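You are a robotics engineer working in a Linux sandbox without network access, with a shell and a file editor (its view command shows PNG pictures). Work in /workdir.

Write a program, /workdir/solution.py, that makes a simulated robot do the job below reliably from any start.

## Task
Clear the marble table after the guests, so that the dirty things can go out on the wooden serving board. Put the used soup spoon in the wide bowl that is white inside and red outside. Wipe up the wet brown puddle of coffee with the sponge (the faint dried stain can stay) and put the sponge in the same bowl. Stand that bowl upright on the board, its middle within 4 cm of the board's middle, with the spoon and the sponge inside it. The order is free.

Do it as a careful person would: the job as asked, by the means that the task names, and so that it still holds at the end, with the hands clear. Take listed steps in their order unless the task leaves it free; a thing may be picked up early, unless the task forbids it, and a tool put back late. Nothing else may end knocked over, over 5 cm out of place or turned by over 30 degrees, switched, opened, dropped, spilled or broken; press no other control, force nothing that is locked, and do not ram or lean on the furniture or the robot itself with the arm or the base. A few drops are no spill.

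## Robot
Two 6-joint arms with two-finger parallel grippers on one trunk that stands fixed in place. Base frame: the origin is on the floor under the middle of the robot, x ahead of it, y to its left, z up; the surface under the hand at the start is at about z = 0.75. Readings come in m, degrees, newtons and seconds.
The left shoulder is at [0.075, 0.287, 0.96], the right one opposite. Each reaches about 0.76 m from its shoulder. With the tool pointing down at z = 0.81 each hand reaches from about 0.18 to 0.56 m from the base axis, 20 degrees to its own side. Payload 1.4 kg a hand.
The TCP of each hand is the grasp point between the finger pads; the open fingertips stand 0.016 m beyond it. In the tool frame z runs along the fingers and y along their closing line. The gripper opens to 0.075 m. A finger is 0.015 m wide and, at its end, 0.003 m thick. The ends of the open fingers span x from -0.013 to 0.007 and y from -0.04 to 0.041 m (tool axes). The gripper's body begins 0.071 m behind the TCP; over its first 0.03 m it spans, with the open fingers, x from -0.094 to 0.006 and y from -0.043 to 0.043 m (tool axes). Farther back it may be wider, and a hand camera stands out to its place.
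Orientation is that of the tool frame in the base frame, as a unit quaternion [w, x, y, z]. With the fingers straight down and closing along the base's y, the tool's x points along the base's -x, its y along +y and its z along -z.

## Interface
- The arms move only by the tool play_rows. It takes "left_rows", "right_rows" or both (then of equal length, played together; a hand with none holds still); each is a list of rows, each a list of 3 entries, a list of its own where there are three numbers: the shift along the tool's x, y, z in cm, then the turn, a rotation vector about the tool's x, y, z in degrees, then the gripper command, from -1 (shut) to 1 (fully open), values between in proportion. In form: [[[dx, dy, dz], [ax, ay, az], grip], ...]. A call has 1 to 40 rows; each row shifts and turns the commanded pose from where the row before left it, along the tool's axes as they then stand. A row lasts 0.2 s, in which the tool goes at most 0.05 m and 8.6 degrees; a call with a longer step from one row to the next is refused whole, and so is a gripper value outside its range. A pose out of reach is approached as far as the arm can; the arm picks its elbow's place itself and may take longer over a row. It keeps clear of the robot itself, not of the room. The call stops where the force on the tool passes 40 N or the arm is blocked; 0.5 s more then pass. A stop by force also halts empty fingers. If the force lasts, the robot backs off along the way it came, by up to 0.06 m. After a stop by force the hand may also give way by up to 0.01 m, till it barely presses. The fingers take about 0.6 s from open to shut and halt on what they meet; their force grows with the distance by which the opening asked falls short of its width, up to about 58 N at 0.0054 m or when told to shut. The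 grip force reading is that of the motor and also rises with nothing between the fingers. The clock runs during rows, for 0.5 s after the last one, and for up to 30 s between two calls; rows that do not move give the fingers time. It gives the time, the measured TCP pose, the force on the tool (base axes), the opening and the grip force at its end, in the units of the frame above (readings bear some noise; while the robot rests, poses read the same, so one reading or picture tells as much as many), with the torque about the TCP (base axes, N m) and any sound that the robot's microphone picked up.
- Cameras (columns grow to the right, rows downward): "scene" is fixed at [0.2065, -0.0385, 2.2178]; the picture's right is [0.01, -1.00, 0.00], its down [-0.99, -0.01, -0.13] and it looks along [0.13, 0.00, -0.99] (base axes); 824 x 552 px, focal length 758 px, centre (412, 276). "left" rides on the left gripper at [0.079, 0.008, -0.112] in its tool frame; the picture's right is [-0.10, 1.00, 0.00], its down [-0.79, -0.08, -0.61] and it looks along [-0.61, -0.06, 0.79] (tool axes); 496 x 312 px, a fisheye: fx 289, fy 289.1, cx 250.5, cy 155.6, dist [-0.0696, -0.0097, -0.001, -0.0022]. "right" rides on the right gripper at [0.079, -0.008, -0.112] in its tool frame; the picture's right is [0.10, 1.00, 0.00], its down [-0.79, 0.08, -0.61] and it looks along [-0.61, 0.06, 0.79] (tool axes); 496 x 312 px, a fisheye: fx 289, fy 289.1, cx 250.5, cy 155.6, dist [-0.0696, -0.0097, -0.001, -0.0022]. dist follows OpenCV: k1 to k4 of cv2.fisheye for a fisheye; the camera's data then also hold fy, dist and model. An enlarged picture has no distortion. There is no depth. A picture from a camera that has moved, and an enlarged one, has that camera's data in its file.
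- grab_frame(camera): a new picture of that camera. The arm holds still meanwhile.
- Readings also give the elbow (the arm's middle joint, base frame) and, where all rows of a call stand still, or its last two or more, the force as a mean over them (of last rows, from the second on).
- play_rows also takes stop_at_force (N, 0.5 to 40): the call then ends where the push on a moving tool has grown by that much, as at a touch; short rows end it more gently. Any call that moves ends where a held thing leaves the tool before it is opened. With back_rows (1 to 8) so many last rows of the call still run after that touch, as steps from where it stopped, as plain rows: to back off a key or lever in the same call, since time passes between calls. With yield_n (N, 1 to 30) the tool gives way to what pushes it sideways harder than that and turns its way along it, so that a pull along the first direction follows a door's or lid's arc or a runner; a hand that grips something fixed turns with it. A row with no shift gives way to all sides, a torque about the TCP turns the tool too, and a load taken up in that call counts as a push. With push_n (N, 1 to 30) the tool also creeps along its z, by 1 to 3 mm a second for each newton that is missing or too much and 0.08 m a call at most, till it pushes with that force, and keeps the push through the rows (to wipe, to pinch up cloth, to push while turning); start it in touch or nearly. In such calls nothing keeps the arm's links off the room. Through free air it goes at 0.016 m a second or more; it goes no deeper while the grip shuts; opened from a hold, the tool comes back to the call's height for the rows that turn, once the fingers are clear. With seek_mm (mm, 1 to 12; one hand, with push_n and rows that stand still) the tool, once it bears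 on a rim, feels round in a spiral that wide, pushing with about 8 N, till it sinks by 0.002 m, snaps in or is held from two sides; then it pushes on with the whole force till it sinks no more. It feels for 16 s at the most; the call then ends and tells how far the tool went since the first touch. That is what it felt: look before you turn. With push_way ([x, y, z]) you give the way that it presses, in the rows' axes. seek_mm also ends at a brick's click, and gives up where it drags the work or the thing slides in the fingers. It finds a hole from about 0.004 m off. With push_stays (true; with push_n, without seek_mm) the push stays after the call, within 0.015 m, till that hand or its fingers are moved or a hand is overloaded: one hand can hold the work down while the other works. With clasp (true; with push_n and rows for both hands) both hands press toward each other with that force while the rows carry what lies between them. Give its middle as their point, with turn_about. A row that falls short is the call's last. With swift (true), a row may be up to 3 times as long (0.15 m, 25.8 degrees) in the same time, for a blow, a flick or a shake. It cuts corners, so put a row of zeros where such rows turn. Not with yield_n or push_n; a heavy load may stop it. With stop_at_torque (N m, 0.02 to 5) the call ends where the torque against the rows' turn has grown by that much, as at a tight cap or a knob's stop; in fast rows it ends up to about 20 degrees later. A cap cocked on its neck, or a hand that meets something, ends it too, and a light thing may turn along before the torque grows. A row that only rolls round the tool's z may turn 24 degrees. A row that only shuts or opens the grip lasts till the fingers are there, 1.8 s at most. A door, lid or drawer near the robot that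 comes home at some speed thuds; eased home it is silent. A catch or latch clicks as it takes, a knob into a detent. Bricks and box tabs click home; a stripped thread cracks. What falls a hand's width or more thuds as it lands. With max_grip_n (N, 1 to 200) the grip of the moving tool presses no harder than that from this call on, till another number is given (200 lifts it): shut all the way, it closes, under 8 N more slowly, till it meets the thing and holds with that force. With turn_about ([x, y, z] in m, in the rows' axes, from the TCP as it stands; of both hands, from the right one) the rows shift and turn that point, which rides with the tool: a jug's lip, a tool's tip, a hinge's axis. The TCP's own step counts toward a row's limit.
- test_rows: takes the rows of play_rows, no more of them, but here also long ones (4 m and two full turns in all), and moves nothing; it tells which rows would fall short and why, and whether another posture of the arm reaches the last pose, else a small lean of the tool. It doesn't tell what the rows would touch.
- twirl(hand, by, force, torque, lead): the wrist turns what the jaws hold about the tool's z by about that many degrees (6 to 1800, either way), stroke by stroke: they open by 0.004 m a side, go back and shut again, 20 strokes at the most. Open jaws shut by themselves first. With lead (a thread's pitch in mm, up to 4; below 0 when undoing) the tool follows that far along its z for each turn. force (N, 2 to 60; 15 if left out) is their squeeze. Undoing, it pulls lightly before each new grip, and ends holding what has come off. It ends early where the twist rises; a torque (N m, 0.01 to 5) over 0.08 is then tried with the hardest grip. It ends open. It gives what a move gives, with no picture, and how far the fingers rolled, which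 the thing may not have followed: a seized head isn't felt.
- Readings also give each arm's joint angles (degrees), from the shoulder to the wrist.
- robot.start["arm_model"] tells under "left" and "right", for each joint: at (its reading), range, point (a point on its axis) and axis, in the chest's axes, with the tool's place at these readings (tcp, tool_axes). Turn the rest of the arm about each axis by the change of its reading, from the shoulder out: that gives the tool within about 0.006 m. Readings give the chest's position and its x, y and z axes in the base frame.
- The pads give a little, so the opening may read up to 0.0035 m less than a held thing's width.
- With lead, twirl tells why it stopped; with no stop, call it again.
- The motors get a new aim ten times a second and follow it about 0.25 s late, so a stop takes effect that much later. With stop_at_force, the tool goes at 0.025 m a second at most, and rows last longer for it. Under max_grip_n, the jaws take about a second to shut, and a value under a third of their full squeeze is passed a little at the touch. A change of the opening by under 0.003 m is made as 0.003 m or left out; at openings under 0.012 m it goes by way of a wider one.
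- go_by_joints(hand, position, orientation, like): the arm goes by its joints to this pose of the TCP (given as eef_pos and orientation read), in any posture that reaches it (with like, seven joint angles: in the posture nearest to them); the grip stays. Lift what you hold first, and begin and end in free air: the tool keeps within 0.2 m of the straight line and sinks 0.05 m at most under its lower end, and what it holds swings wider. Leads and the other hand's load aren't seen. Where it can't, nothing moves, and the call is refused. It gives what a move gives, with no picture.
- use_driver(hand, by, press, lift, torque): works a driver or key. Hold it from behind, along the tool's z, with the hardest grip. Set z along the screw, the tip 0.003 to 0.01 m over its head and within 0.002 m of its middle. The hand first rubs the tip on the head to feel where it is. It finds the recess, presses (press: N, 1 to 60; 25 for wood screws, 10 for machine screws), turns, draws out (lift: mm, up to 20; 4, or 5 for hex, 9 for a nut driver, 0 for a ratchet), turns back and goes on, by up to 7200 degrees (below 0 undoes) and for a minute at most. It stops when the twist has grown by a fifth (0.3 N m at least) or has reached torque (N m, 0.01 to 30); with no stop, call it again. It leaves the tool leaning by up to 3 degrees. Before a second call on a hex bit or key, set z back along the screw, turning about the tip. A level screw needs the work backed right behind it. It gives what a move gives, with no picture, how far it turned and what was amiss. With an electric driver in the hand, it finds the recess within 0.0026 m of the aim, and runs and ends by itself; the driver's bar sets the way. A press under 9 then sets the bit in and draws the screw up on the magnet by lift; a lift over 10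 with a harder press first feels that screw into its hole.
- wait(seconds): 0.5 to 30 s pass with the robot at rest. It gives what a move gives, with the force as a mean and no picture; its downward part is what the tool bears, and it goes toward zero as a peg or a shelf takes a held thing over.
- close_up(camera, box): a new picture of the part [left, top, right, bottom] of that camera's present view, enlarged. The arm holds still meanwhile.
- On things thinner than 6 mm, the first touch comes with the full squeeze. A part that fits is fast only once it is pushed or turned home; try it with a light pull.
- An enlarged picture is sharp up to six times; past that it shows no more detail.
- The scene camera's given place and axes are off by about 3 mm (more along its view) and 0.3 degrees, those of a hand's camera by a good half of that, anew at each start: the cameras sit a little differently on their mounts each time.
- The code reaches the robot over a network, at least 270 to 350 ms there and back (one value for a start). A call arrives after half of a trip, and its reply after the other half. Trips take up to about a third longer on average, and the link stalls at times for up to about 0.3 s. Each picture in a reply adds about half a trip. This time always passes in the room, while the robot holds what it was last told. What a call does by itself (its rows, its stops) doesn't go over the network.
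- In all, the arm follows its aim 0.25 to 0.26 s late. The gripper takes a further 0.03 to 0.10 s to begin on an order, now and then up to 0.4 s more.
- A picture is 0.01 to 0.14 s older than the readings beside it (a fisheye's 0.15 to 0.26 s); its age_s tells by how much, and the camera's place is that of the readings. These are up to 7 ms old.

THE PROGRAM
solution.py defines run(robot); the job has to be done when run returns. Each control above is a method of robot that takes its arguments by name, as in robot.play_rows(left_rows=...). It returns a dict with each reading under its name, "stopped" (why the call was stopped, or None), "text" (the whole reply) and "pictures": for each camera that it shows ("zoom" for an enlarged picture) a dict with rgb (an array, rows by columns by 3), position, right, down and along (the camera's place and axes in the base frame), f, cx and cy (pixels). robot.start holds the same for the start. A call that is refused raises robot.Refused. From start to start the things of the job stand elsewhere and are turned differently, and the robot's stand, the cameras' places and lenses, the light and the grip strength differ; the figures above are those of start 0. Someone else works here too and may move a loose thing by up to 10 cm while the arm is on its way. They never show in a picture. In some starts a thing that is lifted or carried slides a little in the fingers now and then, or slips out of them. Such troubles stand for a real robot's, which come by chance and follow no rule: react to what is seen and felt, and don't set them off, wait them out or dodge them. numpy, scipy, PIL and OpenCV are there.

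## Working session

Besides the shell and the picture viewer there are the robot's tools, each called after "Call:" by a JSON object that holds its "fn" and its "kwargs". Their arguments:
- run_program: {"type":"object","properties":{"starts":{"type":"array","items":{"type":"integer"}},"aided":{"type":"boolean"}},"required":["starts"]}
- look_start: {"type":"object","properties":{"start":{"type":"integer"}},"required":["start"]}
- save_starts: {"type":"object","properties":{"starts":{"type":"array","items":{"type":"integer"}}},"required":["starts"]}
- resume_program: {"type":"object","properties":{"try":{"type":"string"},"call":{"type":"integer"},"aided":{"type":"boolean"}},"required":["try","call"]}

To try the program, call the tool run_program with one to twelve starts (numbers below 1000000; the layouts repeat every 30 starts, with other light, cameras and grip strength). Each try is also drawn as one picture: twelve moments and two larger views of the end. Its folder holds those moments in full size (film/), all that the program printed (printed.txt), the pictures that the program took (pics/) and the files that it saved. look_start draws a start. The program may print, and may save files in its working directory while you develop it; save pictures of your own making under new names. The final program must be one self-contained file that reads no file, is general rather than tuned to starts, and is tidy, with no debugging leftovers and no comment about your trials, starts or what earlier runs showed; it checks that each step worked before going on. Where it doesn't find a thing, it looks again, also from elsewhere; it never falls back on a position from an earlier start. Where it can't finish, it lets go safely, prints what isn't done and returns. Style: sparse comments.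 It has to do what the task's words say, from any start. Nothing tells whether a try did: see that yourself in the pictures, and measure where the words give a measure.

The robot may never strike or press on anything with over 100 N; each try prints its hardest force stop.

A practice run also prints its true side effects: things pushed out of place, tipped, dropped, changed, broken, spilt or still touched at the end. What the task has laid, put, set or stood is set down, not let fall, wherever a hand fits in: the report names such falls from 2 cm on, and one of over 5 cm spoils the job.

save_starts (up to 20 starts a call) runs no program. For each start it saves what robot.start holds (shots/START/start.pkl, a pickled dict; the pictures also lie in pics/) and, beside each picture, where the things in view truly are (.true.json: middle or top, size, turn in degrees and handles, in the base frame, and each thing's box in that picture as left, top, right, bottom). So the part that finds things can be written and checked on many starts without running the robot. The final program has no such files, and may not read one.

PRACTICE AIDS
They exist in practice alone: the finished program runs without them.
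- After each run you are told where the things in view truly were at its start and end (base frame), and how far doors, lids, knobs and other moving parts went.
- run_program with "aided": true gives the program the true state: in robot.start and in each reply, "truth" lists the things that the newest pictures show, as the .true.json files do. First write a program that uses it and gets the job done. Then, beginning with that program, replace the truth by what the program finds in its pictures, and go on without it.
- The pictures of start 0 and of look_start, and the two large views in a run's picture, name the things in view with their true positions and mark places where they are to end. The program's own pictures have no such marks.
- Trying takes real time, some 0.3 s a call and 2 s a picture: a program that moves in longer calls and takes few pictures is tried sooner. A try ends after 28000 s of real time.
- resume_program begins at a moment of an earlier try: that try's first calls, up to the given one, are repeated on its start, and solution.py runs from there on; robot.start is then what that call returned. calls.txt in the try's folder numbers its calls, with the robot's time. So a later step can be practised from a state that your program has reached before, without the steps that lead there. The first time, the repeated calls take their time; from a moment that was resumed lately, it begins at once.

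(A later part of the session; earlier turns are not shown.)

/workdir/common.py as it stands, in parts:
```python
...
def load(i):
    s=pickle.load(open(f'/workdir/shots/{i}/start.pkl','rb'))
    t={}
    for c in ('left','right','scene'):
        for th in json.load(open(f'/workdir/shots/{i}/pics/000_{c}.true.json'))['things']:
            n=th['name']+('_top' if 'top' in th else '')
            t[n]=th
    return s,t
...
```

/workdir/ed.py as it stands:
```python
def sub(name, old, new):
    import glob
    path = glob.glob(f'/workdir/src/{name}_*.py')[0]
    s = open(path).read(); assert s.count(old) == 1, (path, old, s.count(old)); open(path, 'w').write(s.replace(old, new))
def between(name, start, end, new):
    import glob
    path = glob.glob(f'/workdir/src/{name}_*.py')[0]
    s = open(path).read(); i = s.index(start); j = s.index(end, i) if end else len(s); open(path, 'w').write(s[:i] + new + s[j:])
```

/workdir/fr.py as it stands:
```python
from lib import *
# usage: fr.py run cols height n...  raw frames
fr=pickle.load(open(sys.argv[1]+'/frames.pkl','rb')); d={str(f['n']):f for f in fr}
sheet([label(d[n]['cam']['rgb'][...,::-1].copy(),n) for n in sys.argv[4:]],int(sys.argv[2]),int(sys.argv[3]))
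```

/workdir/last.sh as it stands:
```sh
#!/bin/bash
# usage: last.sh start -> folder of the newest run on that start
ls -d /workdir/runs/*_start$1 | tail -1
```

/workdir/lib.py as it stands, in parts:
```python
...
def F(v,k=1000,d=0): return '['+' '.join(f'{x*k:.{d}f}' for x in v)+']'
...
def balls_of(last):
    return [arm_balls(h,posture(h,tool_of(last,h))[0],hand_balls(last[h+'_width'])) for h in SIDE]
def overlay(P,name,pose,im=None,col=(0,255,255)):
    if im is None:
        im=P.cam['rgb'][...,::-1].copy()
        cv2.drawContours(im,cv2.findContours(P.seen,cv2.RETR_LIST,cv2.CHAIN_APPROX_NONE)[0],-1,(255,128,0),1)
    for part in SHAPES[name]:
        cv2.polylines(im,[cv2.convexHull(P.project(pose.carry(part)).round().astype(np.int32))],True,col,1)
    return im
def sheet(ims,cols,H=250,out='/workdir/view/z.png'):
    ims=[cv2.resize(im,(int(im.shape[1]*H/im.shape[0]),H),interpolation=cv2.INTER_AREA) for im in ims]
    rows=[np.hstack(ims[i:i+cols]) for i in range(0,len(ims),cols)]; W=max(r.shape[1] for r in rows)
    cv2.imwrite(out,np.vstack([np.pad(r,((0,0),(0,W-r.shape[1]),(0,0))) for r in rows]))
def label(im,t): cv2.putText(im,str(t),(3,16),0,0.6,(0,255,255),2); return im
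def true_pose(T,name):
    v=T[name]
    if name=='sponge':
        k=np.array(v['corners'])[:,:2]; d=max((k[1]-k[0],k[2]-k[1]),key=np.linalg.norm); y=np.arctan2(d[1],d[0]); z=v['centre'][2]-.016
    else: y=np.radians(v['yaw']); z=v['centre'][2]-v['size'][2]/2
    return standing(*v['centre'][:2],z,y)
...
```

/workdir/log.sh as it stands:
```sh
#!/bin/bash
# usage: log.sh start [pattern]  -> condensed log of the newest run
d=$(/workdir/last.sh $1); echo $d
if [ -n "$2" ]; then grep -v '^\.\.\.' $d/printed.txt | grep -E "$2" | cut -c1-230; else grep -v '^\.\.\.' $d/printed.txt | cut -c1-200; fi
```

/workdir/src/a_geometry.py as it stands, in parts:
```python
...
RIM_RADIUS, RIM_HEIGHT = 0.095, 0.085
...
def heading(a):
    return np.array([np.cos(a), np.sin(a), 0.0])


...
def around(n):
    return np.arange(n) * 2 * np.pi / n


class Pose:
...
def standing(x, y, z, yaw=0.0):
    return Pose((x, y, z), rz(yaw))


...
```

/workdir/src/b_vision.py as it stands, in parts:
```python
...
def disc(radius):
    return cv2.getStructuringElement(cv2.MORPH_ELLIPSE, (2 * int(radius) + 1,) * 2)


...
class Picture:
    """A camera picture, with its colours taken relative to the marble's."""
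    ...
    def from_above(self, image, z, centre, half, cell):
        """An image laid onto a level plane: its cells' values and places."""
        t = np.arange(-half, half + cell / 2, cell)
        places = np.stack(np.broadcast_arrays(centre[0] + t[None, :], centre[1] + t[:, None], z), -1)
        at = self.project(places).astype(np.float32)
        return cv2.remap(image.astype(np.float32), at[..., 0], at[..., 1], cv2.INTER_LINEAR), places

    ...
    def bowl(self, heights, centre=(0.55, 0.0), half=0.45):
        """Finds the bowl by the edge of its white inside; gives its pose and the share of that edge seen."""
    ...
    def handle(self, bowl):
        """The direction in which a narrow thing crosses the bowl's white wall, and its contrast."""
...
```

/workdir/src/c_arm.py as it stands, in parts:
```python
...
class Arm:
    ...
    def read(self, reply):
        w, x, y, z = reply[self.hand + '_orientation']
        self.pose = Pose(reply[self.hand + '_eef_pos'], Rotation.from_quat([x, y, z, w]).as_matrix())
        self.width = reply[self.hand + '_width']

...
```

```bash
cd /workdir; ./log.sh 9 | awk '/plan_drag/{f=1} f' | cut -c1-190
```

```text
-- plan_drag ease 0.54 left 0.1s
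#65 112s l travel<approach p[685 143 869] err[-1 3 -0] rot[0.3 -0.0 0.1] F[-10 3 1] w0.0 g39 
#66 113s l line<approach p[685 140 839] err[-1 1 0] rot[0.4 0.2 0.0] F[1 -1 2] w0.0 g38 
#67 pic left sight
   found [659 144 750] yaw 38 shift [-2 -14] sure 1.00
#68 115s l line<approach p[682 124 819] err[-0 -1 -0] rot[-0.7 0.1 -0.1] F[-8 3 2] w0.0 g39 
#69 pic left sight
   found [657 142 750] yaw 37 shift [-2 -2] sure 1.00
#70 117s l line<draw_sponge_near p[682 119 798] err[2 -3 4] rot[-0.2 -0.8 -0.2] F[-5 1 3] w0.0 g39 
#71 119s l bear<draw_sponge_near p[679 119 791] err[-1 -3 -4] rot[0.0 -0.2 -0.7] F[6 -3 3] w0.0 g38 
#72 123s l line<draw_sponge_near p[560 189 793] err[1 -4 -1] rot[-0.1 -0.1 -0.6] F[4 -2 0] w0.0 g39 
#73 125s l bear<draw_sponge_near p[562 190 798] err[3 -3 3] rot[-0.3 -1.2 -0.6] F[1 0 -2] w0.0 g39 
#74 126s l line<draw_sponge_near p[561 191 843] err[1 -1 -2] rot[0.0 -0.1 -0.4] F[1 -1 -3] w0.0 g39 
#75 133s l travel<park p[199 451 1000] err[-1 1 0] rot[0.5 -0.0 -0.0] F[3 1 1] w0.0 g39 
#76 pic scene survey sponge[537 218 766]top0.782
#77 pic zoom look_into_bowl
#78 pic zoom survey
== survey {'bowl': ('[402 -258 768]', 0), 'board': ('[400 -259 750]', 12), 'spoon': ('[458 -258 826]', 180), 'sponge': ('[544 219 750]', 41)} in {'spoon'} coffee 4805 sponge 
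   bowl:0.74 board:0.63 bowl:0.93 handle:0.50 sponge:0.00 edge:0.00 sponge:0.99 edge:0.90 
#79 139s l travel<approach p[540 214 877] err[-1 -1 1] rot[-0.1 -0.4 0.1] F[-10 2 -2] w75.0 g0 
#80 140s l line<approach p[540 213 847] err[-1 -2 1] rot[-0.0 -0.2 -0.0] F[2 -1 2] w75.0 g0 
#81 pic left sight
   found [547 217 750] yaw 40 shift [3 -1] sure 1.00
#82 142s l line<approach p[543 214 810] err[-1 -0 -1] rot[-0.0 0.2 -0.1] F[-2 1 1] w75.0 g0 
#83 pic left sight
   found [541 214 750] yaw 40 shift [-6 -3] sure 1.00
#84 145s l line<touch_down p[540 212 770] err[2 1 3] rot[-0.2 0.0 0.0] F[4 -0 5] w74.9 g0 
#85 146s l line<touch_down p[540 212 770] err[2 1 8] rot[-0.2 0.0 0.0] F[2 0 5] w74.9 g0 
#86 147s l line<take_sponge p[535 212 773] err[-2 2 -6] rot[0.0 1.1 -0.0] F[4 -0 -1] w75.0 g0 
#87 151s l jaws<close_on p[539 212 778] err[2 1 -0] rot[-0.2 0.0 -0.1] F[7 -1 -0] w43.3 g7 
#88 152s l line<take_sponge p[538 212 810] err[0 1 -3] rot[-0.1 0.5 -0.1] F[5 0 -2] w41.6 g7 
#89 156s l travel<wipe p[378 118 818] err[-2 0 -1] rot[-0.0 0.5 0.0] F[4 -2 -1] w41.6 g8 
#90 157s l line<wipe p[378 117 798] err[-2 -0 -1] rot[-0.2 0.4 0.0] F[0 -0 2] w41.6 g8 
#91 158s l line<touch_down p[380 116 785] err[-1 -1 0] rot[-0.1 0.0 -0.1] F[0 0 2] w41.6 g7 
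#92 160s l line<touch_down p[380 116 780] err[-0 -1 1] rot[-0.1 -0.1 -0.2] F[-1 0 2] w41.6 g8 
#93 161s l line<touch_down p[381 116 777] err[0 -1 4] rot[-0.1 -0.1 -0.2] F[-0 2 4] w41.6 g8 
#94 162s l line<touch_down p[381 116 774] err[1 -1 8] rot[-0.1 -0.2 -0.2] F[-2 1 6] w41.8 g8 
#95 164s l wipe<run p[380 117 776] err[-0 -0 1] rot[0.0 0.1 -0.3] F[-0 0 3] w41.8 g8 
#96 167s l line<wipe p[435 223 771] err[-12 -10 -3] rot[-2.6 2.9 -0.9] F[-5 -2 6] w40.0 g8 
#97 169s l line<wipe p[438 221 770] err[-27 -3 -4] rot[-0.8 5.7 -0.2] F[-7 0 7] w40.0 g8 
#98 172s l line<wipe p[404 120 773] err[7 12 -1] rot[2.6 -1.0 0.8] F[4 2 4] w40.1 g9 
#99 173s l line<wipe p[407 118 772] err[-7 20 -2] rot[4.2 1.9 0.9] F[-6 5 8] w40.1 g8 
#100 176s l line<wipe p[468 205 771] err[-13 -9 -3] rot[-2.0 2.8 -0.9] F[-10 -2 5] w40.0 g8 
#101 178s l bear<wipe p[472 207 773] err[-9 -7 -1] rot[-1.4 2.2 -0.6] F[-5 -0 2] w40.0 g8 
#102 180s l line<wipe p[481 214 809] err[0 -0 -1] rot[-0.5 0.0 0.1] F[0 -1 -1] w40.0 g8 
#103 183s l travel<lay_sponge_aside p[331 79 818] err[-2 1 -1] rot[0.1 0.0 0.1] F[4 -3 -1] w40.0 g8 
#104 184s l line<set_down p[332 78 802] err[-1 -0 -0] rot[0.3 0.3 -0.1] F[1 0 2] w40.0 g8 
#105 186s l line<touch_down p[333 78 789] err[-1 0 -1] rot[0.1 0.0 0.2] F[-1 0 3] w40.0 g8 
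#106 187s l line<touch_down p[333 79 783] err[-1 1 -1] rot[0.1 0.0 0.2] F[2 -2 0] w40.0 g8 
#107 188s l line<touch_down p[333 78 779] err[-1 -0 1] rot[0.1 0.0 0.2] F[-0 0 2] w40.0 g8 
#108 189s l line<touch_down p[333 78 776] err[-0 -0 4] rot[0.0 -0.2 0.2] F[-2 0 5] w40.1 g8 
#109 191s l line<touch_down p[333 78 774] err[-0 -1 7] rot[0.1 -0.1 0.2] F[-1 -0 7] w40.2 g8 
#110 192s l line<set_down p[334 78 776] err[1 0 3] rot[0.1 -0.2 0.2] F[-0 -0 -2] w40.1 g8 
#111 193s l jaws<let_go p[335 77 777] err[1 -1 3] rot[-0.1 -0.4 0.3] F[0 0 0] w75.0 g0 
#112 195s l line<set_down p[334 77 820] err[1 -1 -1] rot[-0.1 -0.5 0.2] F[-0 0 -3] w75.0 g0 
#113 200s l jaws<set_down p[335 77 822] err[2 -1 2] rot[-0.2 -0.4 0.3] F[-0 0 -2] w0.1 g0 
#114 202s l line<set_down p[335 78 864] err[1 0 0] rot[-0.1 -0.4 0.3] F[0 0 -2] w0.1 g0 
#115 205s l travel<park p[199 451 1000] err[-1 1 0] rot[0.5 0.1 -0.2] F[-0 0 -0] w0.1 g0 
#116 pic scene survey sponge[334 89 766]top0.782
#117 pic zoom look_into_bowl
#118 pic zoom survey
== survey {'bowl': ('[402 -258 768]', 0), 'board': ('[401 -259 750]', 12), 'spoon': ('[458 -258 826]', 180), 'sponge': ('[341 89 750]', 136)} in {'spoon'} coffee None sponge 
   bowl:0.73 board:0.64 bowl:0.93 handle:0.49 sponge:0.00 edge:0.00 sponge:0.98 edge:0.96 
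#119 215s r travel<approach p[346 83 875] err[-0 -0 -0] rot[0.3 0.1 -0.1] F[-7 -6 -0] w75.0 g0 
#120 216s r line<approach p[345 84 846] err[-2 1 1] rot[0.3 0.1 0.3] F[1 1 2] w75.0 g0 
#121 pic right sight
   found [324 77 750] yaw 129 shift [-16 -12] sure 1.00
#122 218s r line<approach p[330 70 808] err[1 -0 -1] rot[-0.5 0.1 0.1] F[6 5 -1] w75.0 g0 
#123 pic right sight
   found [336 72 750] yaw 133 shift [12 -5] sure 0.99
#124 220s r line<approach p[341 67 812] err[0 1 3] rot[0.3 -0.1 -0.5] F[-8 -7 1] w75.0 g0 
#125 pic right sight
   found [334 74 750] yaw 132 shift [-1 3] sure 0.99
#126 223s r line<touch_down p[342 72 770] err[2 4 4] rot[1.1 -0.7 0.1] F[3 1 6] w74.9 g0 
#127 224s r line<touch_down p[342 72 770] err[2 4 10] rot[1.1 -0.7 -0.0] F[3 1 6] w75.0 g0 
#128 226s r line<take_sponge p[338 67 775] err[-2 -1 -3] rot[0.1 0.3 0.1] F[3 2 -2] w75.0 g0 
#129 230s r jaws<close_on p[338 68 778] err[-2 -0 -1] rot[0.3 0.3 -0.1] F[-2 -1 -0] w25.7 g9 
#130 232s r line<take_sponge p[336 66 808] err[-3 -2 -5] rot[-0.2 0.6 -0.1] F[-2 -3 -2] w25.7 g9 
#131 236s r travel<lower_into_bowl p[385 -266 934] err[-1 -1 -2] rot[-0.2 0.2 0.1] F[5 0 0] w25.7 g9 
#132 237s r line<lower_into_bowl p[385 -267 913] err[-1 -2 -3] rot[-0.3 0.7 -0.2] F[0 0 2] w25.7 g8 
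#133 pic scene bowl_is_gone sponge[391 -256 923]top0.956
   found [402 -256 768] yaw 0 shift [0 2] sure 0.44
#134 pic right sight
   found [384 -232 756] yaw 0 shift [-18 26] sure 0.21
#135 240s r line<lower_into_bowl p[368 -237 881] err[-1 2 2] rot[0.3 -0.5 0.1] F[3 -0 -0] w25.7 g8 
#136 pic right sight sponge[373 -227 892]top0.926
   found [391 -253 768] yaw 0 shift [7 -21] sure 0.17
#137 242s r line<set_down p[375 -260 882] err[0 -0 -2] rot[-0.1 0.6 -0.1] F[-3 1 -2] w25.7 g9 
#138 243s r line<touch_down p[375 -260 872] err[0 -0 0] rot[-0.1 -0.3 0.2] F[0 -0 2] w25.7 g8 
#139 244s r line<touch_down p[375 -260 866] err[-0 -0 0] rot[-0.0 -0.2 0.3] F[-1 0 2] w25.7 g8 
#140 245s r line<touch_down p[375 -260 860] err[-0 -0 0] rot[-0.1 -0.3 0.2] F[1 1 3] w25.7 g9 
#141 247s r line<touch_down p[375 -260 854] err[-0 0 0] rot[-0.0 -0.2 0.4] F[-0 -0 3] w25.7 g9 
#142 248s r line<touch_down p[374 -260 847] err[-1 -0 -1] rot[-0.1 -0.3 0.2] F[0 1 2] w25.7 g9 
#143 249s r line<touch_down p[375 -260 842] err[0 0 -0] rot[0.0 -0.3 0.3] F[0 0 2] w25.7 g9 
#144 250s r line<touch_down p[375 -260 835] err[0 -0 -1] rot[-0.0 -0.2 0.3] F[0 -0 3] w25.7 g8 
#145 252s r line<touch_down p[375 -260 829] err[0 -0 -1] rot[-0.1 -0.3 0.2] F[0 -0 2] w25.7 g8 
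#146 253s r line<touch_down p[376 -260 823] err[1 0 -1] rot[0.0 -0.3 0.4] F[-1 0 1] w25.7 g9 
#147 254s r line<touch_down p[377 -260 818] err[2 0 1] rot[-0.1 -0.6 0.3] F[1 -1 2] w25.7 g9 
#148 255s r line<touch_down p[379 -259 814] err[4 1 2] rot[0.1 -1.1 0.4] F[-1 0 5] w25.7 g9 
#149 256s r line<set_down p[377 -259 815] err[2 1 2] rot[0.2 -0.9 0.3] F[-1 0 -2] w25.7 g9 
#150 258s r jaws<let_go p[379 -259 818] err[4 1 4] rot[0.2 -1.6 0.5] F[2 -2 -2] w74.6 g0 
#151 259s r line<set_down p[376 -260 862] err[1 0 1] rot[0.3 -0.8 0.3] F[0 0 -4] w74.6 g0 
#152 265s r jaws<set_down p[379 -259 866] err[4 1 5] rot[0.4 -1.5 0.6] F[0 0 0] w1.0 g17 
#153 267s r line<set_down p[377 -258 904] err[2 1 0] rot[0.3 -0.7 0.5] F[-1 1 -4] w1.0 g17 
#154 271s r travel<park p[200 -451 1000] err[-1 -1 0] rot[-0.1 0.0 0.2] F[-1 2 -3] w0.8 g17 
#155 pic scene survey spoon[453 -259 832]t43y-173 bowl[396 -256 810]t0y171 sponge[189 -445 953]top1.0
#156 pic zoom look_into_bowl
#157 276s l travel<survey p[270 150 1014] err[0 0 -1] rot[0.3 0.3 0.1] F[-2 2 -2] w75.0 g0 
#158 pic left survey
#159 279s l travel<park p[199 452 1001] err[-1 2 1] rot[0.7 0.3 -0.0] F[3 1 1] w75.0 g0 
   ! {'heard': 'thud'}
#160 283s r travel<survey p[271 -150 1013] err[1 0 -2] rot[-0.3 0.5 0.2] F[1 -1 -2] w75.0 g0 
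#161 pic right survey
#162 287s r travel<park p[200 -452 999] err[0 -2 -1] rot[-0.6 0.5 -0.2] F[3 -3 2] w75.0 g0 
#163 289s l travel<survey p[404 251 969] err[4 1 -1] rot[0.1 -0.6 0.1] F[-9 1 -3] w75.0 g0 
#164 pic left survey sponge[52 -542 16]top0.032
#165 292s l travel<park p[197 450 1000] err[-3 0 0] rot[0.4 0.5 -0.0] F[4 2 2] w75.0 g0 
#166 295s r travel<survey p[401 -250 968] err[1 -0 -1] rot[-0.3 0.3 0.1] F[-7 -1 -3] w75.0 g0 
#167 pic right survey
#168 298s r travel<park p[201 -450 999] err[1 -0 -1] rot[-0.4 0.3 0.0] F[4 -4 2] w75.0 g0 
#169 pic zoom survey
== survey {'bowl': ('[402 -258 768]', 0), 'board': ('[400 -259 750]', 12), 'spoon': ('[458 -258 826]', 180)} in {'spoon'} coffee None sponge 
   bowl:0.74 board:0.64 bowl:0.87 handle:0.45 sponge:0.00 edge:0.00 sponge:0.00 edge:0.00 sponge:0.00 edge:0.00 sponge:0.00 edge:0.00 sponge:0.00 edge:0.00 sponge:0.00 edge:0.00 
Not done: put the sponge in the bowl
```

View /workdir/runs/017_start9/film.png

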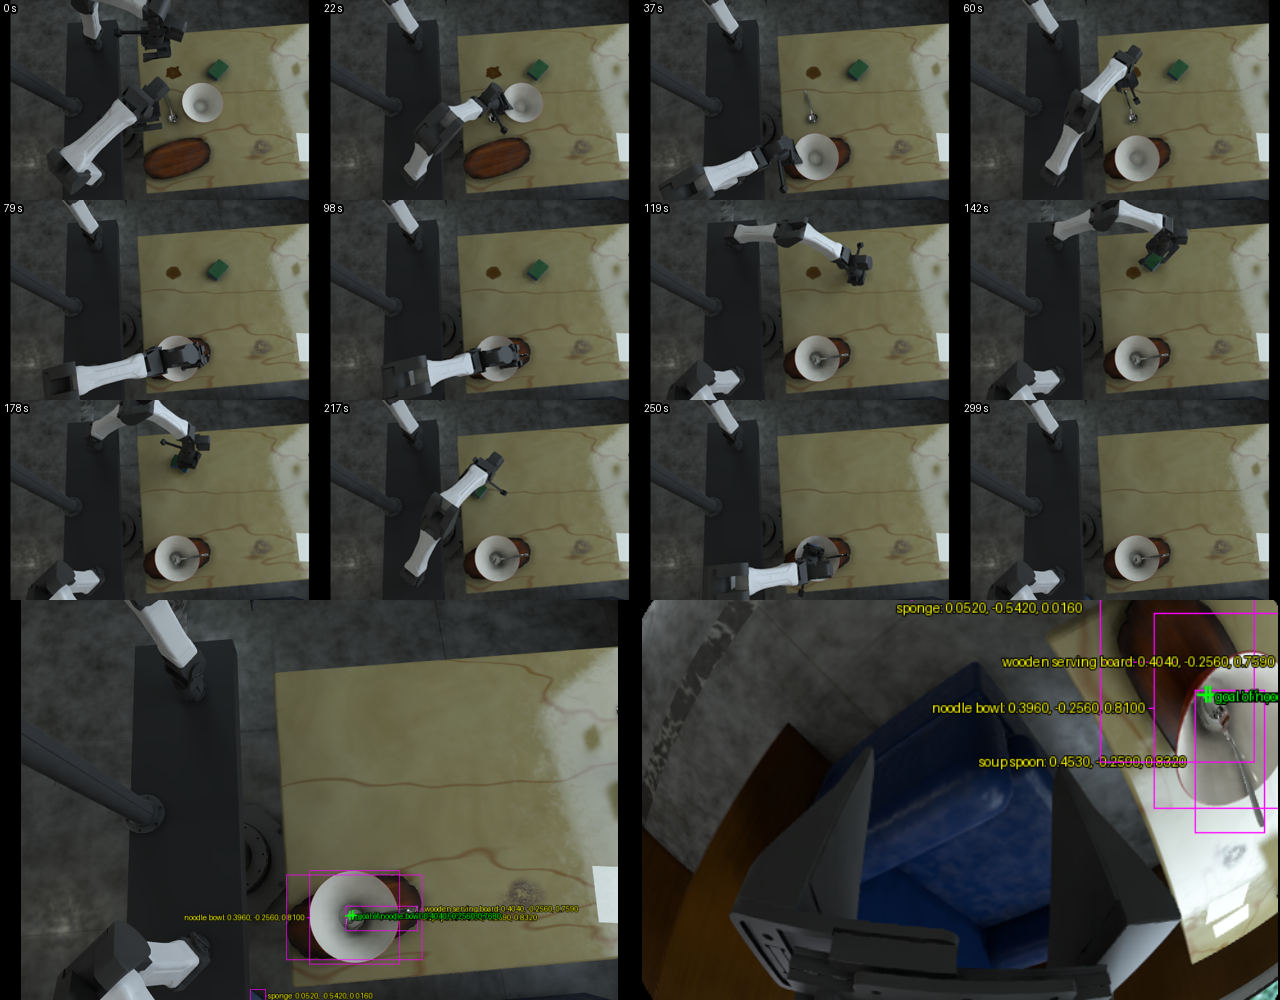

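```bash
cd /workdir && python3 fr.py runs/017_start9 3 280 121 123 125 134 136 83; for s in 0 1 10 16 12; do ./log.sh $s 'close_on|jaws<set_down|bowl_is_gone sponge' | cut -c1-140; done
```

```text
/workdir/runs/017_start0
#12 24s r jaws<close_on p[541 -55 799] err[3 3 5] rot[1.1 -0.7 -0.2] F[-4 -2 1] w10.4 g58 
#37 68s r jaws<close_on p[326 44 770] err[2 -0 2] rot[-0.1 -0.1 -1.1] F[-2 -1 -1] w9.4 g24 
#87 149s l jaws<close_on p[615 210 772] err[1 3 -2] rot[0.4 0.1 0.4] F[5 -1 -2] w42.5 g7 
#115 200s l jaws<set_down p[334 91 815] err[3 -5 3] rot[-0.5 -0.7 -0.5] F[-3 3 -1] w0.0 g0 
#129 227s r jaws<close_on p[352 64 780] err[3 0 2] rot[0.1 0.3 -0.5] F[-0 0 -2] w40.3 g7 
#133 pic scene bowl_is_gone sponge[508 -230 910]top0.929
#145 253s r jaws<set_down p[498 -229 919] err[1 2 12] rot[0.4 -1.1 -0.1] F[-0 -0 -2] w1.1 g0 
/workdir/runs/017_start1
#12 24s r jaws<close_on p[573 -28 818] err[5 3 4] rot[0.8 -1.5 -0.1] F[-4 -3 0] w10.8 g54 
#48 98s r jaws<close_on p[310 -2 774] err[2 1 3] rot[-0.1 -0.2 0.0] F[1 1 -0] w8.5 g25 
#94 179s l jaws<close_on p[551 242 774] err[2 1 0] rot[0.1 0.1 -0.2] F[0 -1 -1] w45.4 g8 
#120 229s l jaws<set_down p[341 91 819] err[1 -1 1] rot[-0.1 -0.2 -0.1] F[1 0 -1] w0.0 g16 
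#134 254s r jaws<close_on p[335 98 782] err[-0 -1 2] rot[-0.2 0.0 0.4] F[6 8 -1] w41.3 g7 
#138 pic scene bowl_is_gone sponge[425 -251 906]top0.925
#156 287s r jaws<set_down p[424 -243 878] err[1 0 5] rot[-0.2 -0.8 -0.1] F[-1 -1 -1] w0.0 g0 
/workdir/runs/017_start10
#14 20s r jaws<close_on p[440 -120 797] err[4 -0 3] rot[0.1 -1.3 -0.2] F[-2 0 2] w10.4 g51 
#40 61s r jaws<close_on p[348 64 774] err[3 3 6] rot[0.6 -0.5 -0.3] F[3 3 1] w7.1 g41 
#87 142s r jaws<close_on p[580 -96 772] err[1 0 -0] rot[0.2 -0.2 0.2] F[7 3 -2] w41.4 g7 
#99 167s r jaws<set_down p[374 -54 817] err[2 2 3] rot[0.4 -0.2 0.1] F[-0 1 -0] w0.0 g11 
#113 192s l jaws<close_on p[375 -46 778] err[1 -3 2] rot[-0.3 0.1 0.3] F[2 -2 0] w39.8 g8 
#138 242s l jaws<set_down p[370 -2 819] err[1 -2 1] rot[0.1 -0.1 0.4] F[-0 -0 -1] w0.0 g0 
#153 267s r jaws<close_on p[378 -8 776] err[2 -0 1] rot[-0.2 0.1 -0.1] F[1 0 -1] w41.7 g8 
#157 pic scene bowl_is_gone sponge[407 -341 906]top0.925 serviette[693 -636 750]top0.75
#176 303s r jaws<set_down p[403 -339 865] err[2 1 3] rot[-0.1 -0.5 0.1] F[-0 -1 -2] w0.0 g0 
/workdir/runs/017_start16
#12 20s r jaws<close_on p[495 2 826] err[5 5 8] rot[0.8 -1.2 0.6] F[-2 -0 2] w11.0 g58 
#38 63s r jaws<close_on p[380 30 774] err[1 2 5] rot[0.5 -0.5 0.2] F[-2 -2 -0] w8.4 g26 
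#86 146s l jaws<close_on p[525 320 776] err[3 -0 1] rot[-0.1 0.2 0.1] F[5 0 -3] w42.6 g8 
#112 196s l jaws<set_down p[379 41 818] err[1 -1 1] rot[-0.1 -0.0 -0.1] F[-0 -0 -2] w0.0 g14 
#126 224s r jaws<close_on p[384 38 786] err[1 1 7] rot[0.5 -0.2 0.0] F[8 5 -1] w37.2 g7 
#130 pic scene bowl_is_gone sponge[545 -238 891]top0.911
#145 254s r jaws<set_down p[537 -228 886] err[6 -3 5] rot[-1.1 -1.1 -0.3] F[2 -0 0] w0.0 g44 
/workdir/runs/017_start12
#15 26s l jaws<close_on p[392 -56 768] err[2 -2 5] rot[-0.5 -0.2 -0.1] F[-2 3 -1] w7.8 g40 
#49 80s l jaws<close_on p[463 296 772] err[4 1 4] rot[0.2 -0.6 0.2] F[1 0 -1] w36.9 g8 
#73 130s l jaws<set_down p[297 301 821] err[4 1 4] rot[-0.4 -1.1 0.1] F[-1 0 -1] w0.0 g0 
#93 166s l jaws<close_on p[298 296 783] err[1 -1 7] rot[-0.3 -0.6 -0.3] F[-2 -0 2] w32.1 g8 
#97 pic scene bowl_is_gone sponge[548 24 887]top0.909
#114 201s l jaws<set_down p[547 48 856] err[2 -2 -1] rot[0.0 -0.0 -0.2] F[2 -1 -0] w0.0 g11 
```

View /workdir/view/z.png

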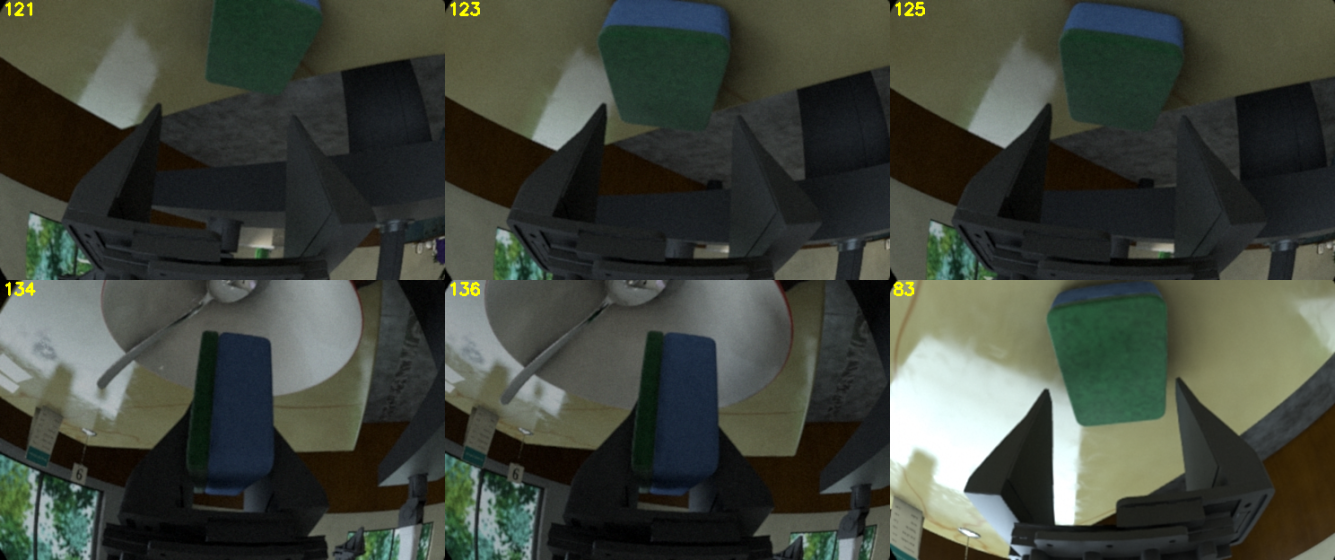

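```bash
cd /workdir && ./log.sh 0 | awk '/#129/{f=1} f' | cut -c1-150; ./log.sh 12 | awk '/#114/{f=1} f' | grep -v 'touch_down' | cut -c1-170 | head -70
```

```text
#129 227s r jaws<close_on p[352 64 780] err[3 0 2] rot[0.1 0.3 -0.5] F[-0 0 -2] w40.3 g7 
#130 229s r line<take_sponge p[350 62 809] err[1 -2 -4] rot[-0.3 0.5 -0.5] F[-1 -0 -4] w40.3 g7 
#131 233s r travel<lower_into_bowl p[504 -244 938] err[-1 -4 1] rot[-0.3 -0.2 -0.1] F[4 1 1] w40.3 g6 
#132 234s r line<lower_into_bowl p[505 -244 919] err[-0 -4 2] rot[-0.3 -0.1 -0.4] F[6 0 2] w40.3 g7 
#133 pic scene bowl_is_gone sponge[508 -230 910]top0.929
   found [518 -232 768] yaw 0 shift [0 0] sure 0.39
#134 pic right sight
   found [510 -228 768] yaw 0 shift [-8 4] sure 0.28
#135 237s r line<lower_into_bowl p[498 -236 888] err[0 0 -5] rot[-0.3 0.6 0.3] F[6 0 0] w40.3 g7 
#136 pic right sight sponge[501 -224 878]top0.897
   found [509 -223 764] yaw 0 shift [-1 5] sure 0.27
#137 239s r line<set_down p[494 -230 875] err[-3 1 -6] rot[-0.3 0.6 -0.1] F[-4 -0 -2] w40.3 g8 
#138 240s r line<touch_down p[497 -230 873] err[1 1 3] rot[0.0 -0.3 -0.1] F[3 1 1] w40.3 g7 
#139 242s r line<touch_down p[498 -229 870] err[1 2 6] rot[0.3 -0.7 -0.1] F[4 0 0] w40.3 g7 
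#140 243s r line<touch_down p[498 -229 865] err[1 2 8] rot[0.1 -0.8 -0.0] F[-0 0 2] w40.3 g7 
#141 244s r line<touch_down p[499 -229 860] err[3 1 8] rot[0.3 -1.0 -0.0] F[1 0 2] w40.3 g8 
#142 245s r line<set_down p[496 -229 864] err[-0 1 4] rot[0.2 -0.3 -0.0] F[2 -0 -3] w40.3 g8 
#143 246s r jaws<let_go p[496 -229 865] err[-0 1 5] rot[0.3 -0.4 0.0] F[-0 -1 -2] w74.9 g0 
#144 248s r line<set_down p[498 -230 914] err[1 1 7] rot[0.3 -0.8 -0.1] F[-0 -1 -2] w74.9 g0 
#145 253s r jaws<set_down p[498 -229 919] err[1 2 12] rot[0.4 -1.1 -0.1] F[-0 -0 -2] w1.1 g0 
#146 255s r line<set_down p[497 -229 959] err[1 1 9] rot[0.4 -1.1 -0.1] F[-8 -2 -3] w1.1 g0 
#147 260s r travel<park p[199 -450 999] err[-1 -0 -1] rot[-0.1 0.0 0.0] F[2 -2 1] w1.1 g0 
#148 pic scene survey spoon[562 -211 829]t37y-159 sponge[498 -220 828]top0.848
#149 pic zoom look_into_bowl
#150 pic zoom survey
== survey {'bowl': ('[518 -232 768]', 0), 'board': ('[516 -231 750]', -2), 'spoon': ('[572 -215 826]', -162), 'sponge': ('[500 -229 813]', 83)} in {'s
   bowl:0.78 board:0.79 bowl:0.88 handle:0.28 sponge:1.00 edge:1.00 
All done.

#114 201s l jaws<set_down p[547 48 856] err[2 -2 -1] rot[0.0 -0.0 -0.2] F[2 -1 -0] w0.0 g11 
#115 202s l line<set_down p[546 48 894] err[1 -2 -6] rot[0.2 0.4 -0.2] F[-0 0 -2] w0.0 g12 
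#116 207s l travel<park p[202 450 1001] err[2 -0 1] rot[0.2 0.1 0.3] F[3 0 2] w0.0 g11 
#117 pic scene survey spoon[528 -26 814]t41y65 sponge[557 35 808]top0.827
#118 pic zoom look_into_bowl
#119 pic zoom survey
== survey {'bowl': ('[542 20 750]', 0), 'board': ('[725 -123 750]', 55), 'spoon': ('[521 -32 808]', 68), 'sponge': ('[555 29 795]', 134)} in {'spoon', 'sponge'} coffee No
   bowl:0.79 board:0.95 bowl:0.88 handle:0.54 sponge:1.00 edge:1.00 
-- plan_bowl ease 0.92 right 0.2s
#120 216s r travel<approach p[422 -58 898] err[-2 -1 -2] rot[-0.4 0.1 -0.1] F[-2 -4 1] w36.0 g0 
#121 217s r line<approach p[437 -49 875] err[-1 0 -0] rot[0.0 0.3 -0.1] F[-1 0 -0] w36.0 g0 
#122 pic right sight
   found [539 47 754] yaw 0 shift [-3 27] sure 0.11
the bowl is not where it was
#123 219s r jaws<recover p[439 -48 875] err[0 1 -0] rot[0.1 0.0 -0.1] F[-3 -2 -0] w66.0 g0 
#124 221s r recover<run p[410 -66 944] err[1 0 0] rot[-0.2 -0.3 -0.0] F[1 -1 -4] w66.0 g0 
#125 228s r travel<park p[199 -448 1002] err[-1 2 2] rot[-0.0 -0.1 0.0] F[-2 0 -3] w66.0 g0 
#126 pic scene survey
#127 pic zoom look_into_bowl
#128 pic zoom survey
== survey {'bowl': ('[542 20 750]', 0), 'board': ('[725 -123 750]', 55), 'spoon': ('[521 -32 808]', 68), 'sponge': ('[555 30 795]', 133)} in {'spoon', 'sponge'} coffee No
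   bowl:0.79 board:0.95 bowl:0.88 handle:0.56 sponge:1.00 edge:1.00 
-- plan_bowl ease 0.92 right 0.2s
#129 237s r travel<approach p[424 -59 899] err[-0 -2 -1] rot[-0.5 0.1 -0.2] F[-4 -4 1] w36.0 g0 
#130 238s r line<approach p[438 -50 875] err[-0 -1 0] rot[-0.2 0.1 0.1] F[-2 -2 1] w36.0 g0 
#131 pic right sight
   found [537 45 758] yaw 0 shift [-5 25] sure 0.12
the bowl is not where it was
#132 240s r jaws<recover p[441 -48 876] err[2 1 0] rot[-0.1 0.0 0.1] F[-4 -2 -1] w66.0 g0 
#133 242s r recover<run p[408 -64 944] err[-0 2 -0] rot[-0.0 0.2 -0.3] F[-1 -3 -4] w66.0 g0 
#134 249s r travel<park p[200 -450 1002] err[-0 0 2] rot[-0.6 -0.2 -0.1] F[1 -2 -0] w66.0 g0 
#135 pic scene survey
#136 pic zoom look_into_bowl
#137 pic zoom survey
== survey {'bowl': ('[542 20 750]', 0), 'board': ('[725 -123 750]', 55), 'spoon': ('[521 -32 808]', 68), 'sponge': ('[555 29 795]', 134)} in {'spoon', 'sponge'} coffee No
   bowl:0.79 board:0.95 bowl:0.88 handle:0.53 sponge:1.00 edge:1.00 
-- plan_bowl ease 0.92 right 0.2s
#138 258s r travel<approach p[423 -59 898] err[-1 -1 -2] rot[-0.3 0.4 -0.4] F[-1 -2 2] w36.0 g0 
#139 259s r line<approach p[438 -50 874] err[-0 -1 -1] rot[-0.4 0.0 -0.1] F[-4 -3 0] w36.0 g0 
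#140 pic right sight
   found [539 47 754] yaw 0 shift [-3 27] sure 0.11
the bowl is not where it was
#141 262s r jaws<recover p[441 -48 876] err[2 0 1] rot[0.1 -0.1 0.2] F[-4 -2 0] w66.0 g0 
#142 264s r recover<run p[409 -65 946] err[0 1 1] rot[-0.0 0.1 0.2] F[3 1 -3] w66.0 g0 
#143 270s r travel<park p[199 -449 1003] err[-1 1 3] rot[-0.3 -0.0 -0.2] F[1 1 -2] w66.0 g0 
#144 pic scene survey
#145 pic zoom look_into_bowl
#146 pic zoom survey
== survey {'bowl': ('[542 20 750]', 0), 'board': ('[725 -123 750]', 55), 'spoon': ('[521 -32 808]', 68), 'sponge': ('[555 29 795]', 134)} in {'spoon', 'sponge'} coffee No
   bowl:0.79 board:0.95 bowl:0.88 handle:0.54 sponge:1.00 edge:1.00 
-- plan_bowl ease 0.92 right 0.2s
#147 279s r travel<approach p[422 -59 897] err[-1 -1 -2] rot[-0.6 0.1 -0.3] F[1 1 2] w36.0 g0 
#148 280s r line<approach p[439 -51 874] err[0 -2 -1] rot[-0.5 0.2 -0.1] F[-4 -3 1] w36.0 g0 
#149 pic right sight
   found [539 47 754] yaw 0 shift [-3 27] sure 0.11
the bowl is not where it was
#150 282s r jaws<recover p[440 -49 875] err[1 0 0] rot[-0.1 -0.2 0.0] F[-2 -2 0] w66.0 g0 
#151 284s r recover<run p[408 -65 944] err[-0 2 0] rot[0.1 -0.3 -0.1] F[1 0 -2] w66.0 g0 
#152 291s r travel<park p[200 -449 1002] err[-0 1 2] rot[-0.3 -0.0 -0.3] F[-1 2 -2] w66.0 g0 
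#153 pic scene survey
#154 pic zoom look_into_bowl
#155 pic zoom survey
== survey {'bowl': ('[542 20 750]', 0), 'board': ('[725 -123 750]', 55), 'spoon': ('[521 -32 808]', 68), 'sponge': ('[555 29 795]', 134)} in {'spoon', 'sponge'} coffee No
   bowl:0.79 board:0.95 bowl:0.88 handle:0.53 sponge:1.00 edge:1.00 
-- plan_bowl ease 0.92 right 0.2s
#156 300s r travel<approach p[422 -59 899] err[-2 -1 -1] rot[-0.6 0.2 -0.3] F[-1 -2 1] w36.0 g0 
#157 301s r line<approach p[438 -51 875] err[-0 -2 -0] rot[-0.5 0.2 -0.1] F[-4 -3 0] w36.0 g0 
#158 pic right sight
   found [537 47 754] yaw 0 shift [-5 27] sure 0.12
the bowl is not where it was
```

```bash
cd /workdir && cat > t14.py <<'EOF'
from lib import *
ims=[]
for run,n in [(a.split(':')) for a in sys.argv[1:]]:
    fr={str(f['n']):f for f in pickle.load(open(glob.glob(f'runs/{run}')[0]+'/frames.pkl','rb'))}[n]
    P=Picture(fr['cam'],balls_of(fr['last'])); b=Pose(*fr['things']['bowl'])
    pose,sure=P.bowl(b.p[2]+np.arange(-.012,.013,.004),b.p,.055); print(F(pose.p),sure,F(true_pose(fr['truth'],'bowl').p) if 'bowl' in fr['truth'] else '')
    ims.append(label(overlay(P,'bowl',pose),n))
    white = np.clip((P.blue - 0.17) / 0.07, -1, 1) * (np.abs(P.red) < 0.2) * (P.light > -0.35)
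    white = np.where(white > 0, white, -1) * P.seen
    ims.append(cv2.cvtColor((127+127*white).astype(np.uint8),cv2.COLOR_GRAY2BGR))
    ims.append(np.clip(np.dstack([P.blue*400+60,P.light*100+128,P.red*200+128]),0,255).astype(np.uint8))
sheet(ims,3,280)
EOF
python3 t14.py 017_start12:122 017_start9:134 017_start0:136
```

```text
[539 47 754] 0.11218284 [545 28 750]
[385 -231 756] 0.3303641 [397 -256 768]
[509 -223 764] 0.27275625 [516 -225 768]
```

View /workdir/view/z.png

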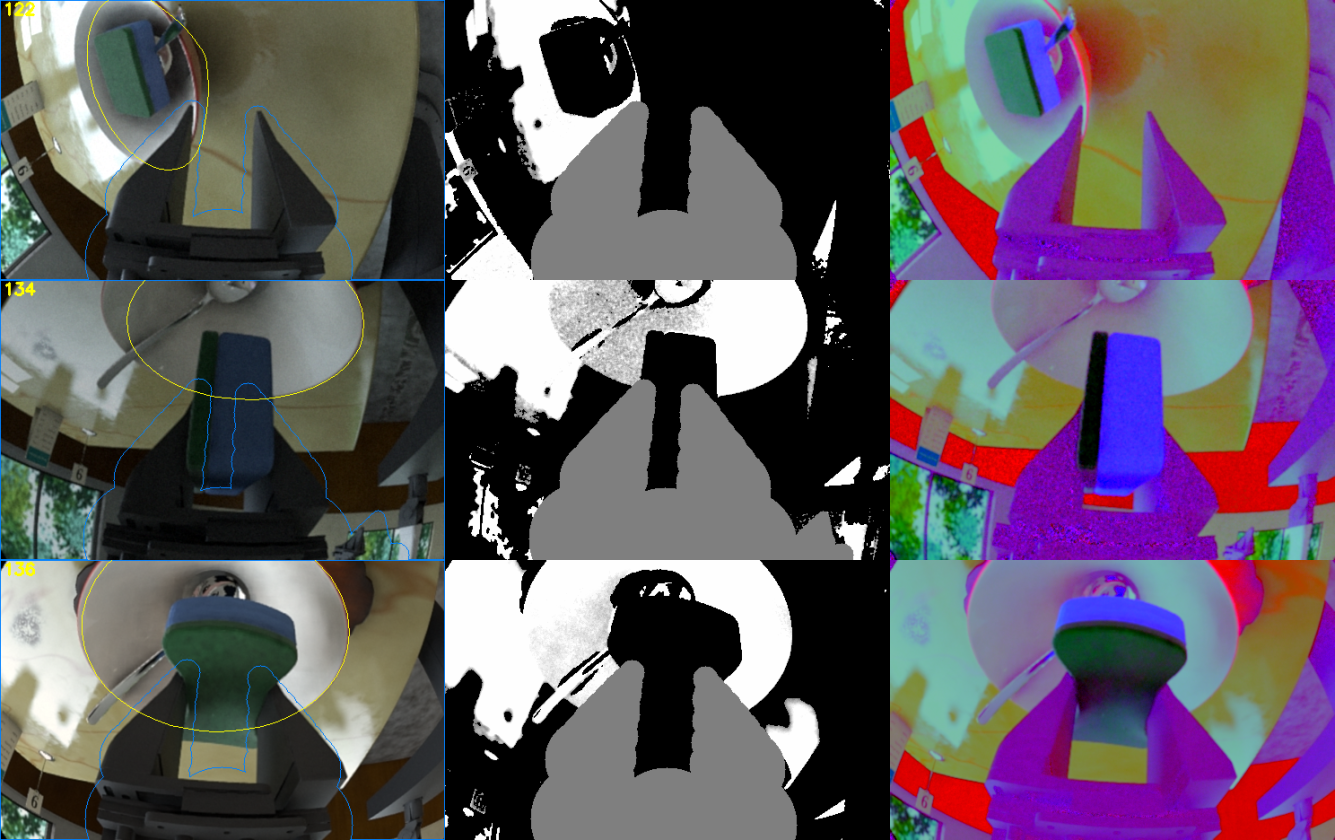

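```bash
cd /workdir && cat > /tmp/e5.py <<'EOF'
import sys; sys.path.insert(0,'/workdir')
from ed import *
between('b', "    def bowl(self, heights", "    def handle(self", '''    def bowl(self, heights, centre=(0.55, 0.0), half=0.45):
        """Finds the bowl's rim, a round edge with white inside; gives the bowl's pose and how well the rim shows."""
        white = np.clip((self.blue - 0.17) / 0.07, -1, 1) * (np.abs(self.red) < 0.2) * (self.light > -0.35)
        white = np.where(white > 0, white, -1) * self.seen
        colours = np.dstack([2 * self.red, 2 * self.blue, self.light, self.seen])
        cell = 0.002
        y, x = np.mgrid[-55:56, -55:56] * cell
        off, angle = np.hypot(x, y) - (RIM_RADIUS - 0.0015), np.arctan2(y, x)
        step = -np.sign(off) * np.clip(1 - np.abs(off) / 0.012, 0, 1)
        step = np.where(step > 0, step / step[step > 0].sum(), -step / step[step < 0].sum()) / 2
        line = np.clip(1 - np.abs(off - 0.001) / 0.004, 0, 1)
        rim = np.dstack([step, *(0.6 * line / line.sum() * f(2 * angle) for f in (np.cos, np.sin))]).astype(np.float32)
        found = []
        for z in heights:
            plan, places = self.from_above(colours, z + RIM_HEIGHT, centre, half + 0.11, cell)
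            gy, gx = np.gradient(plan[..., :3], axis=(0, 1))
            shown = cv2.erode(plan[..., 3], disc(2)) > 0.99
            weight = shown / ((gx ** 2 + gy ** 2).sum(-1) + 0.03 ** 2)
            layers = np.dstack([self.from_above(white, z + RIM_HEIGHT, centre, half + 0.11, cell)[0],
                                weight * (gx ** 2 - gy ** 2).sum(-1), weight * (2 * gx * gy).sum(-1)])
            score = cv2.matchTemplate(layers.astype(np.float32), rim, cv2.TM_CCORR)
            found.append((score.max(), *places[55:-55, 55:-55].reshape(-1, 3)[score.argmax(), :2], z))
        sure, x, y, z = max(found)
        return standing(x, y, z), sure

''')
EOF
cp src/b_vision.py dev/b_vision_v2.py; python3 /tmp/e5.py && cat > t15.py <<'EOF'
from lib import *
old={}; exec(open('src/a_geometry.py').read()+open('dev/b_vision_v2.py').read(),old)
ims=[]; rows=[]
for d in sorted(glob.glob('runs/0*')):
    try: frs=pickle.load(open(d+'/frames.pkl','rb'))
    except Exception: continue
    for fr in frs:
        if fr['who'][0]!='sight' or fr['cam'].get('model')!='fisheye' or 'bowl' not in fr['things']: continue
        b=Pose(*fr['things']['bowl']); h='left' if np.linalg.norm(fr['cam']['position']-fr['last']['left_eef_pos'])<.16 else 'right'
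        if not (fr['who'][1]=='lower_into_bowl' or fr['who'][2]=='place_bowl'): continue
        P=Picture(fr['cam'],balls_of(fr['last'])); Q=old['Picture'](fr['cam'],balls_of(fr['last']))
        hs=b.p[2]+np.arange(-.012,.013,.004)
        p1,s1=P.bowl(hs,b.p,.055); p0,s0=Q.bowl(hs,b.p,.055)
        away=max(P.bowl(hs,b.p+.11*heading(a),.04)[1] for a in around(4))
        rows.append((s1,s0,away,d[5:]+':'+str(fr['n']),fr['who'][1],p1.p-p0.p,p1.p-b.p,P,p1,p0))
rows.sort(key=lambda r:r[0])
print(len(rows),'new',np.percentile([r[0] for r in rows],[0,5,25,50,100]).round(2),'old',np.percentile([r[1] for r in rows],[0,5,25,50,100]).round(2),'away',np.percentile([r[2] for r in rows],[50,90,100]).round(2))
sel=rows[:5]+sorted(rows[5:],key=lambda r:-np.linalg.norm(r[5]))[:7]
for r in sel:
    print(f'{r[0]:.2f} {r[1]:.2f} {r[2]:.2f}',r[3],r[4],F(r[5]),F(r[6]))
    ims.append(label(overlay(r[7],'bowl',r[8],overlay(r[7],'bowl',r[9],col=(0,0,255))),r[3]))
sheet(ims,4,230)
EOF
python3 t15.py
```

```text
64 new [0.05 0.2  0.33 0.5  0.77] old [0.05 0.1  0.18 0.3  0.5 ] away [0.18 0.3  0.34]
0.05 0.05 0.32 017_start9:44 lower_into_bowl [-102 50 -12] [-47 53 0]
0.07 0.06 0.25 017_start0:42 lower_into_bowl [12 32 -16] [-41 51 -8]
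0.17 0.10 0.33 017_start9:46 lower_into_bowl [-60 10 -16] [-5 21 -8]
0.19 0.09 0.34 017_start0:44 lower_into_bowl [6 -8 4] [-11 7 -8]
0.27 0.13 0.29 017_start16:43 lower_into_bowl [-14 -2 4] [5 9 4]
0.28 0.18 0.26 015_start12:121 approach [48 -10 -4] [23 41 8]
0.33 0.19 0.17 015_start12:89 lower_into_bowl [40 -12 -16] [9 17 -8]
0.32 0.12 0.26 017_start12:176 approach [34 24 -4] [27 45 8]
0.32 0.12 0.25 017_start12:131 approach [32 22 0] [27 47 8]
0.32 0.12 0.24 017_start12:158 approach [32 18 4] [27 45 8]
0.32 0.11 0.25 017_start12:140 approach [30 20 4] [27 47 8]
0.32 0.11 0.26 017_start12:122 approach [30 20 4] [27 47 8]
```

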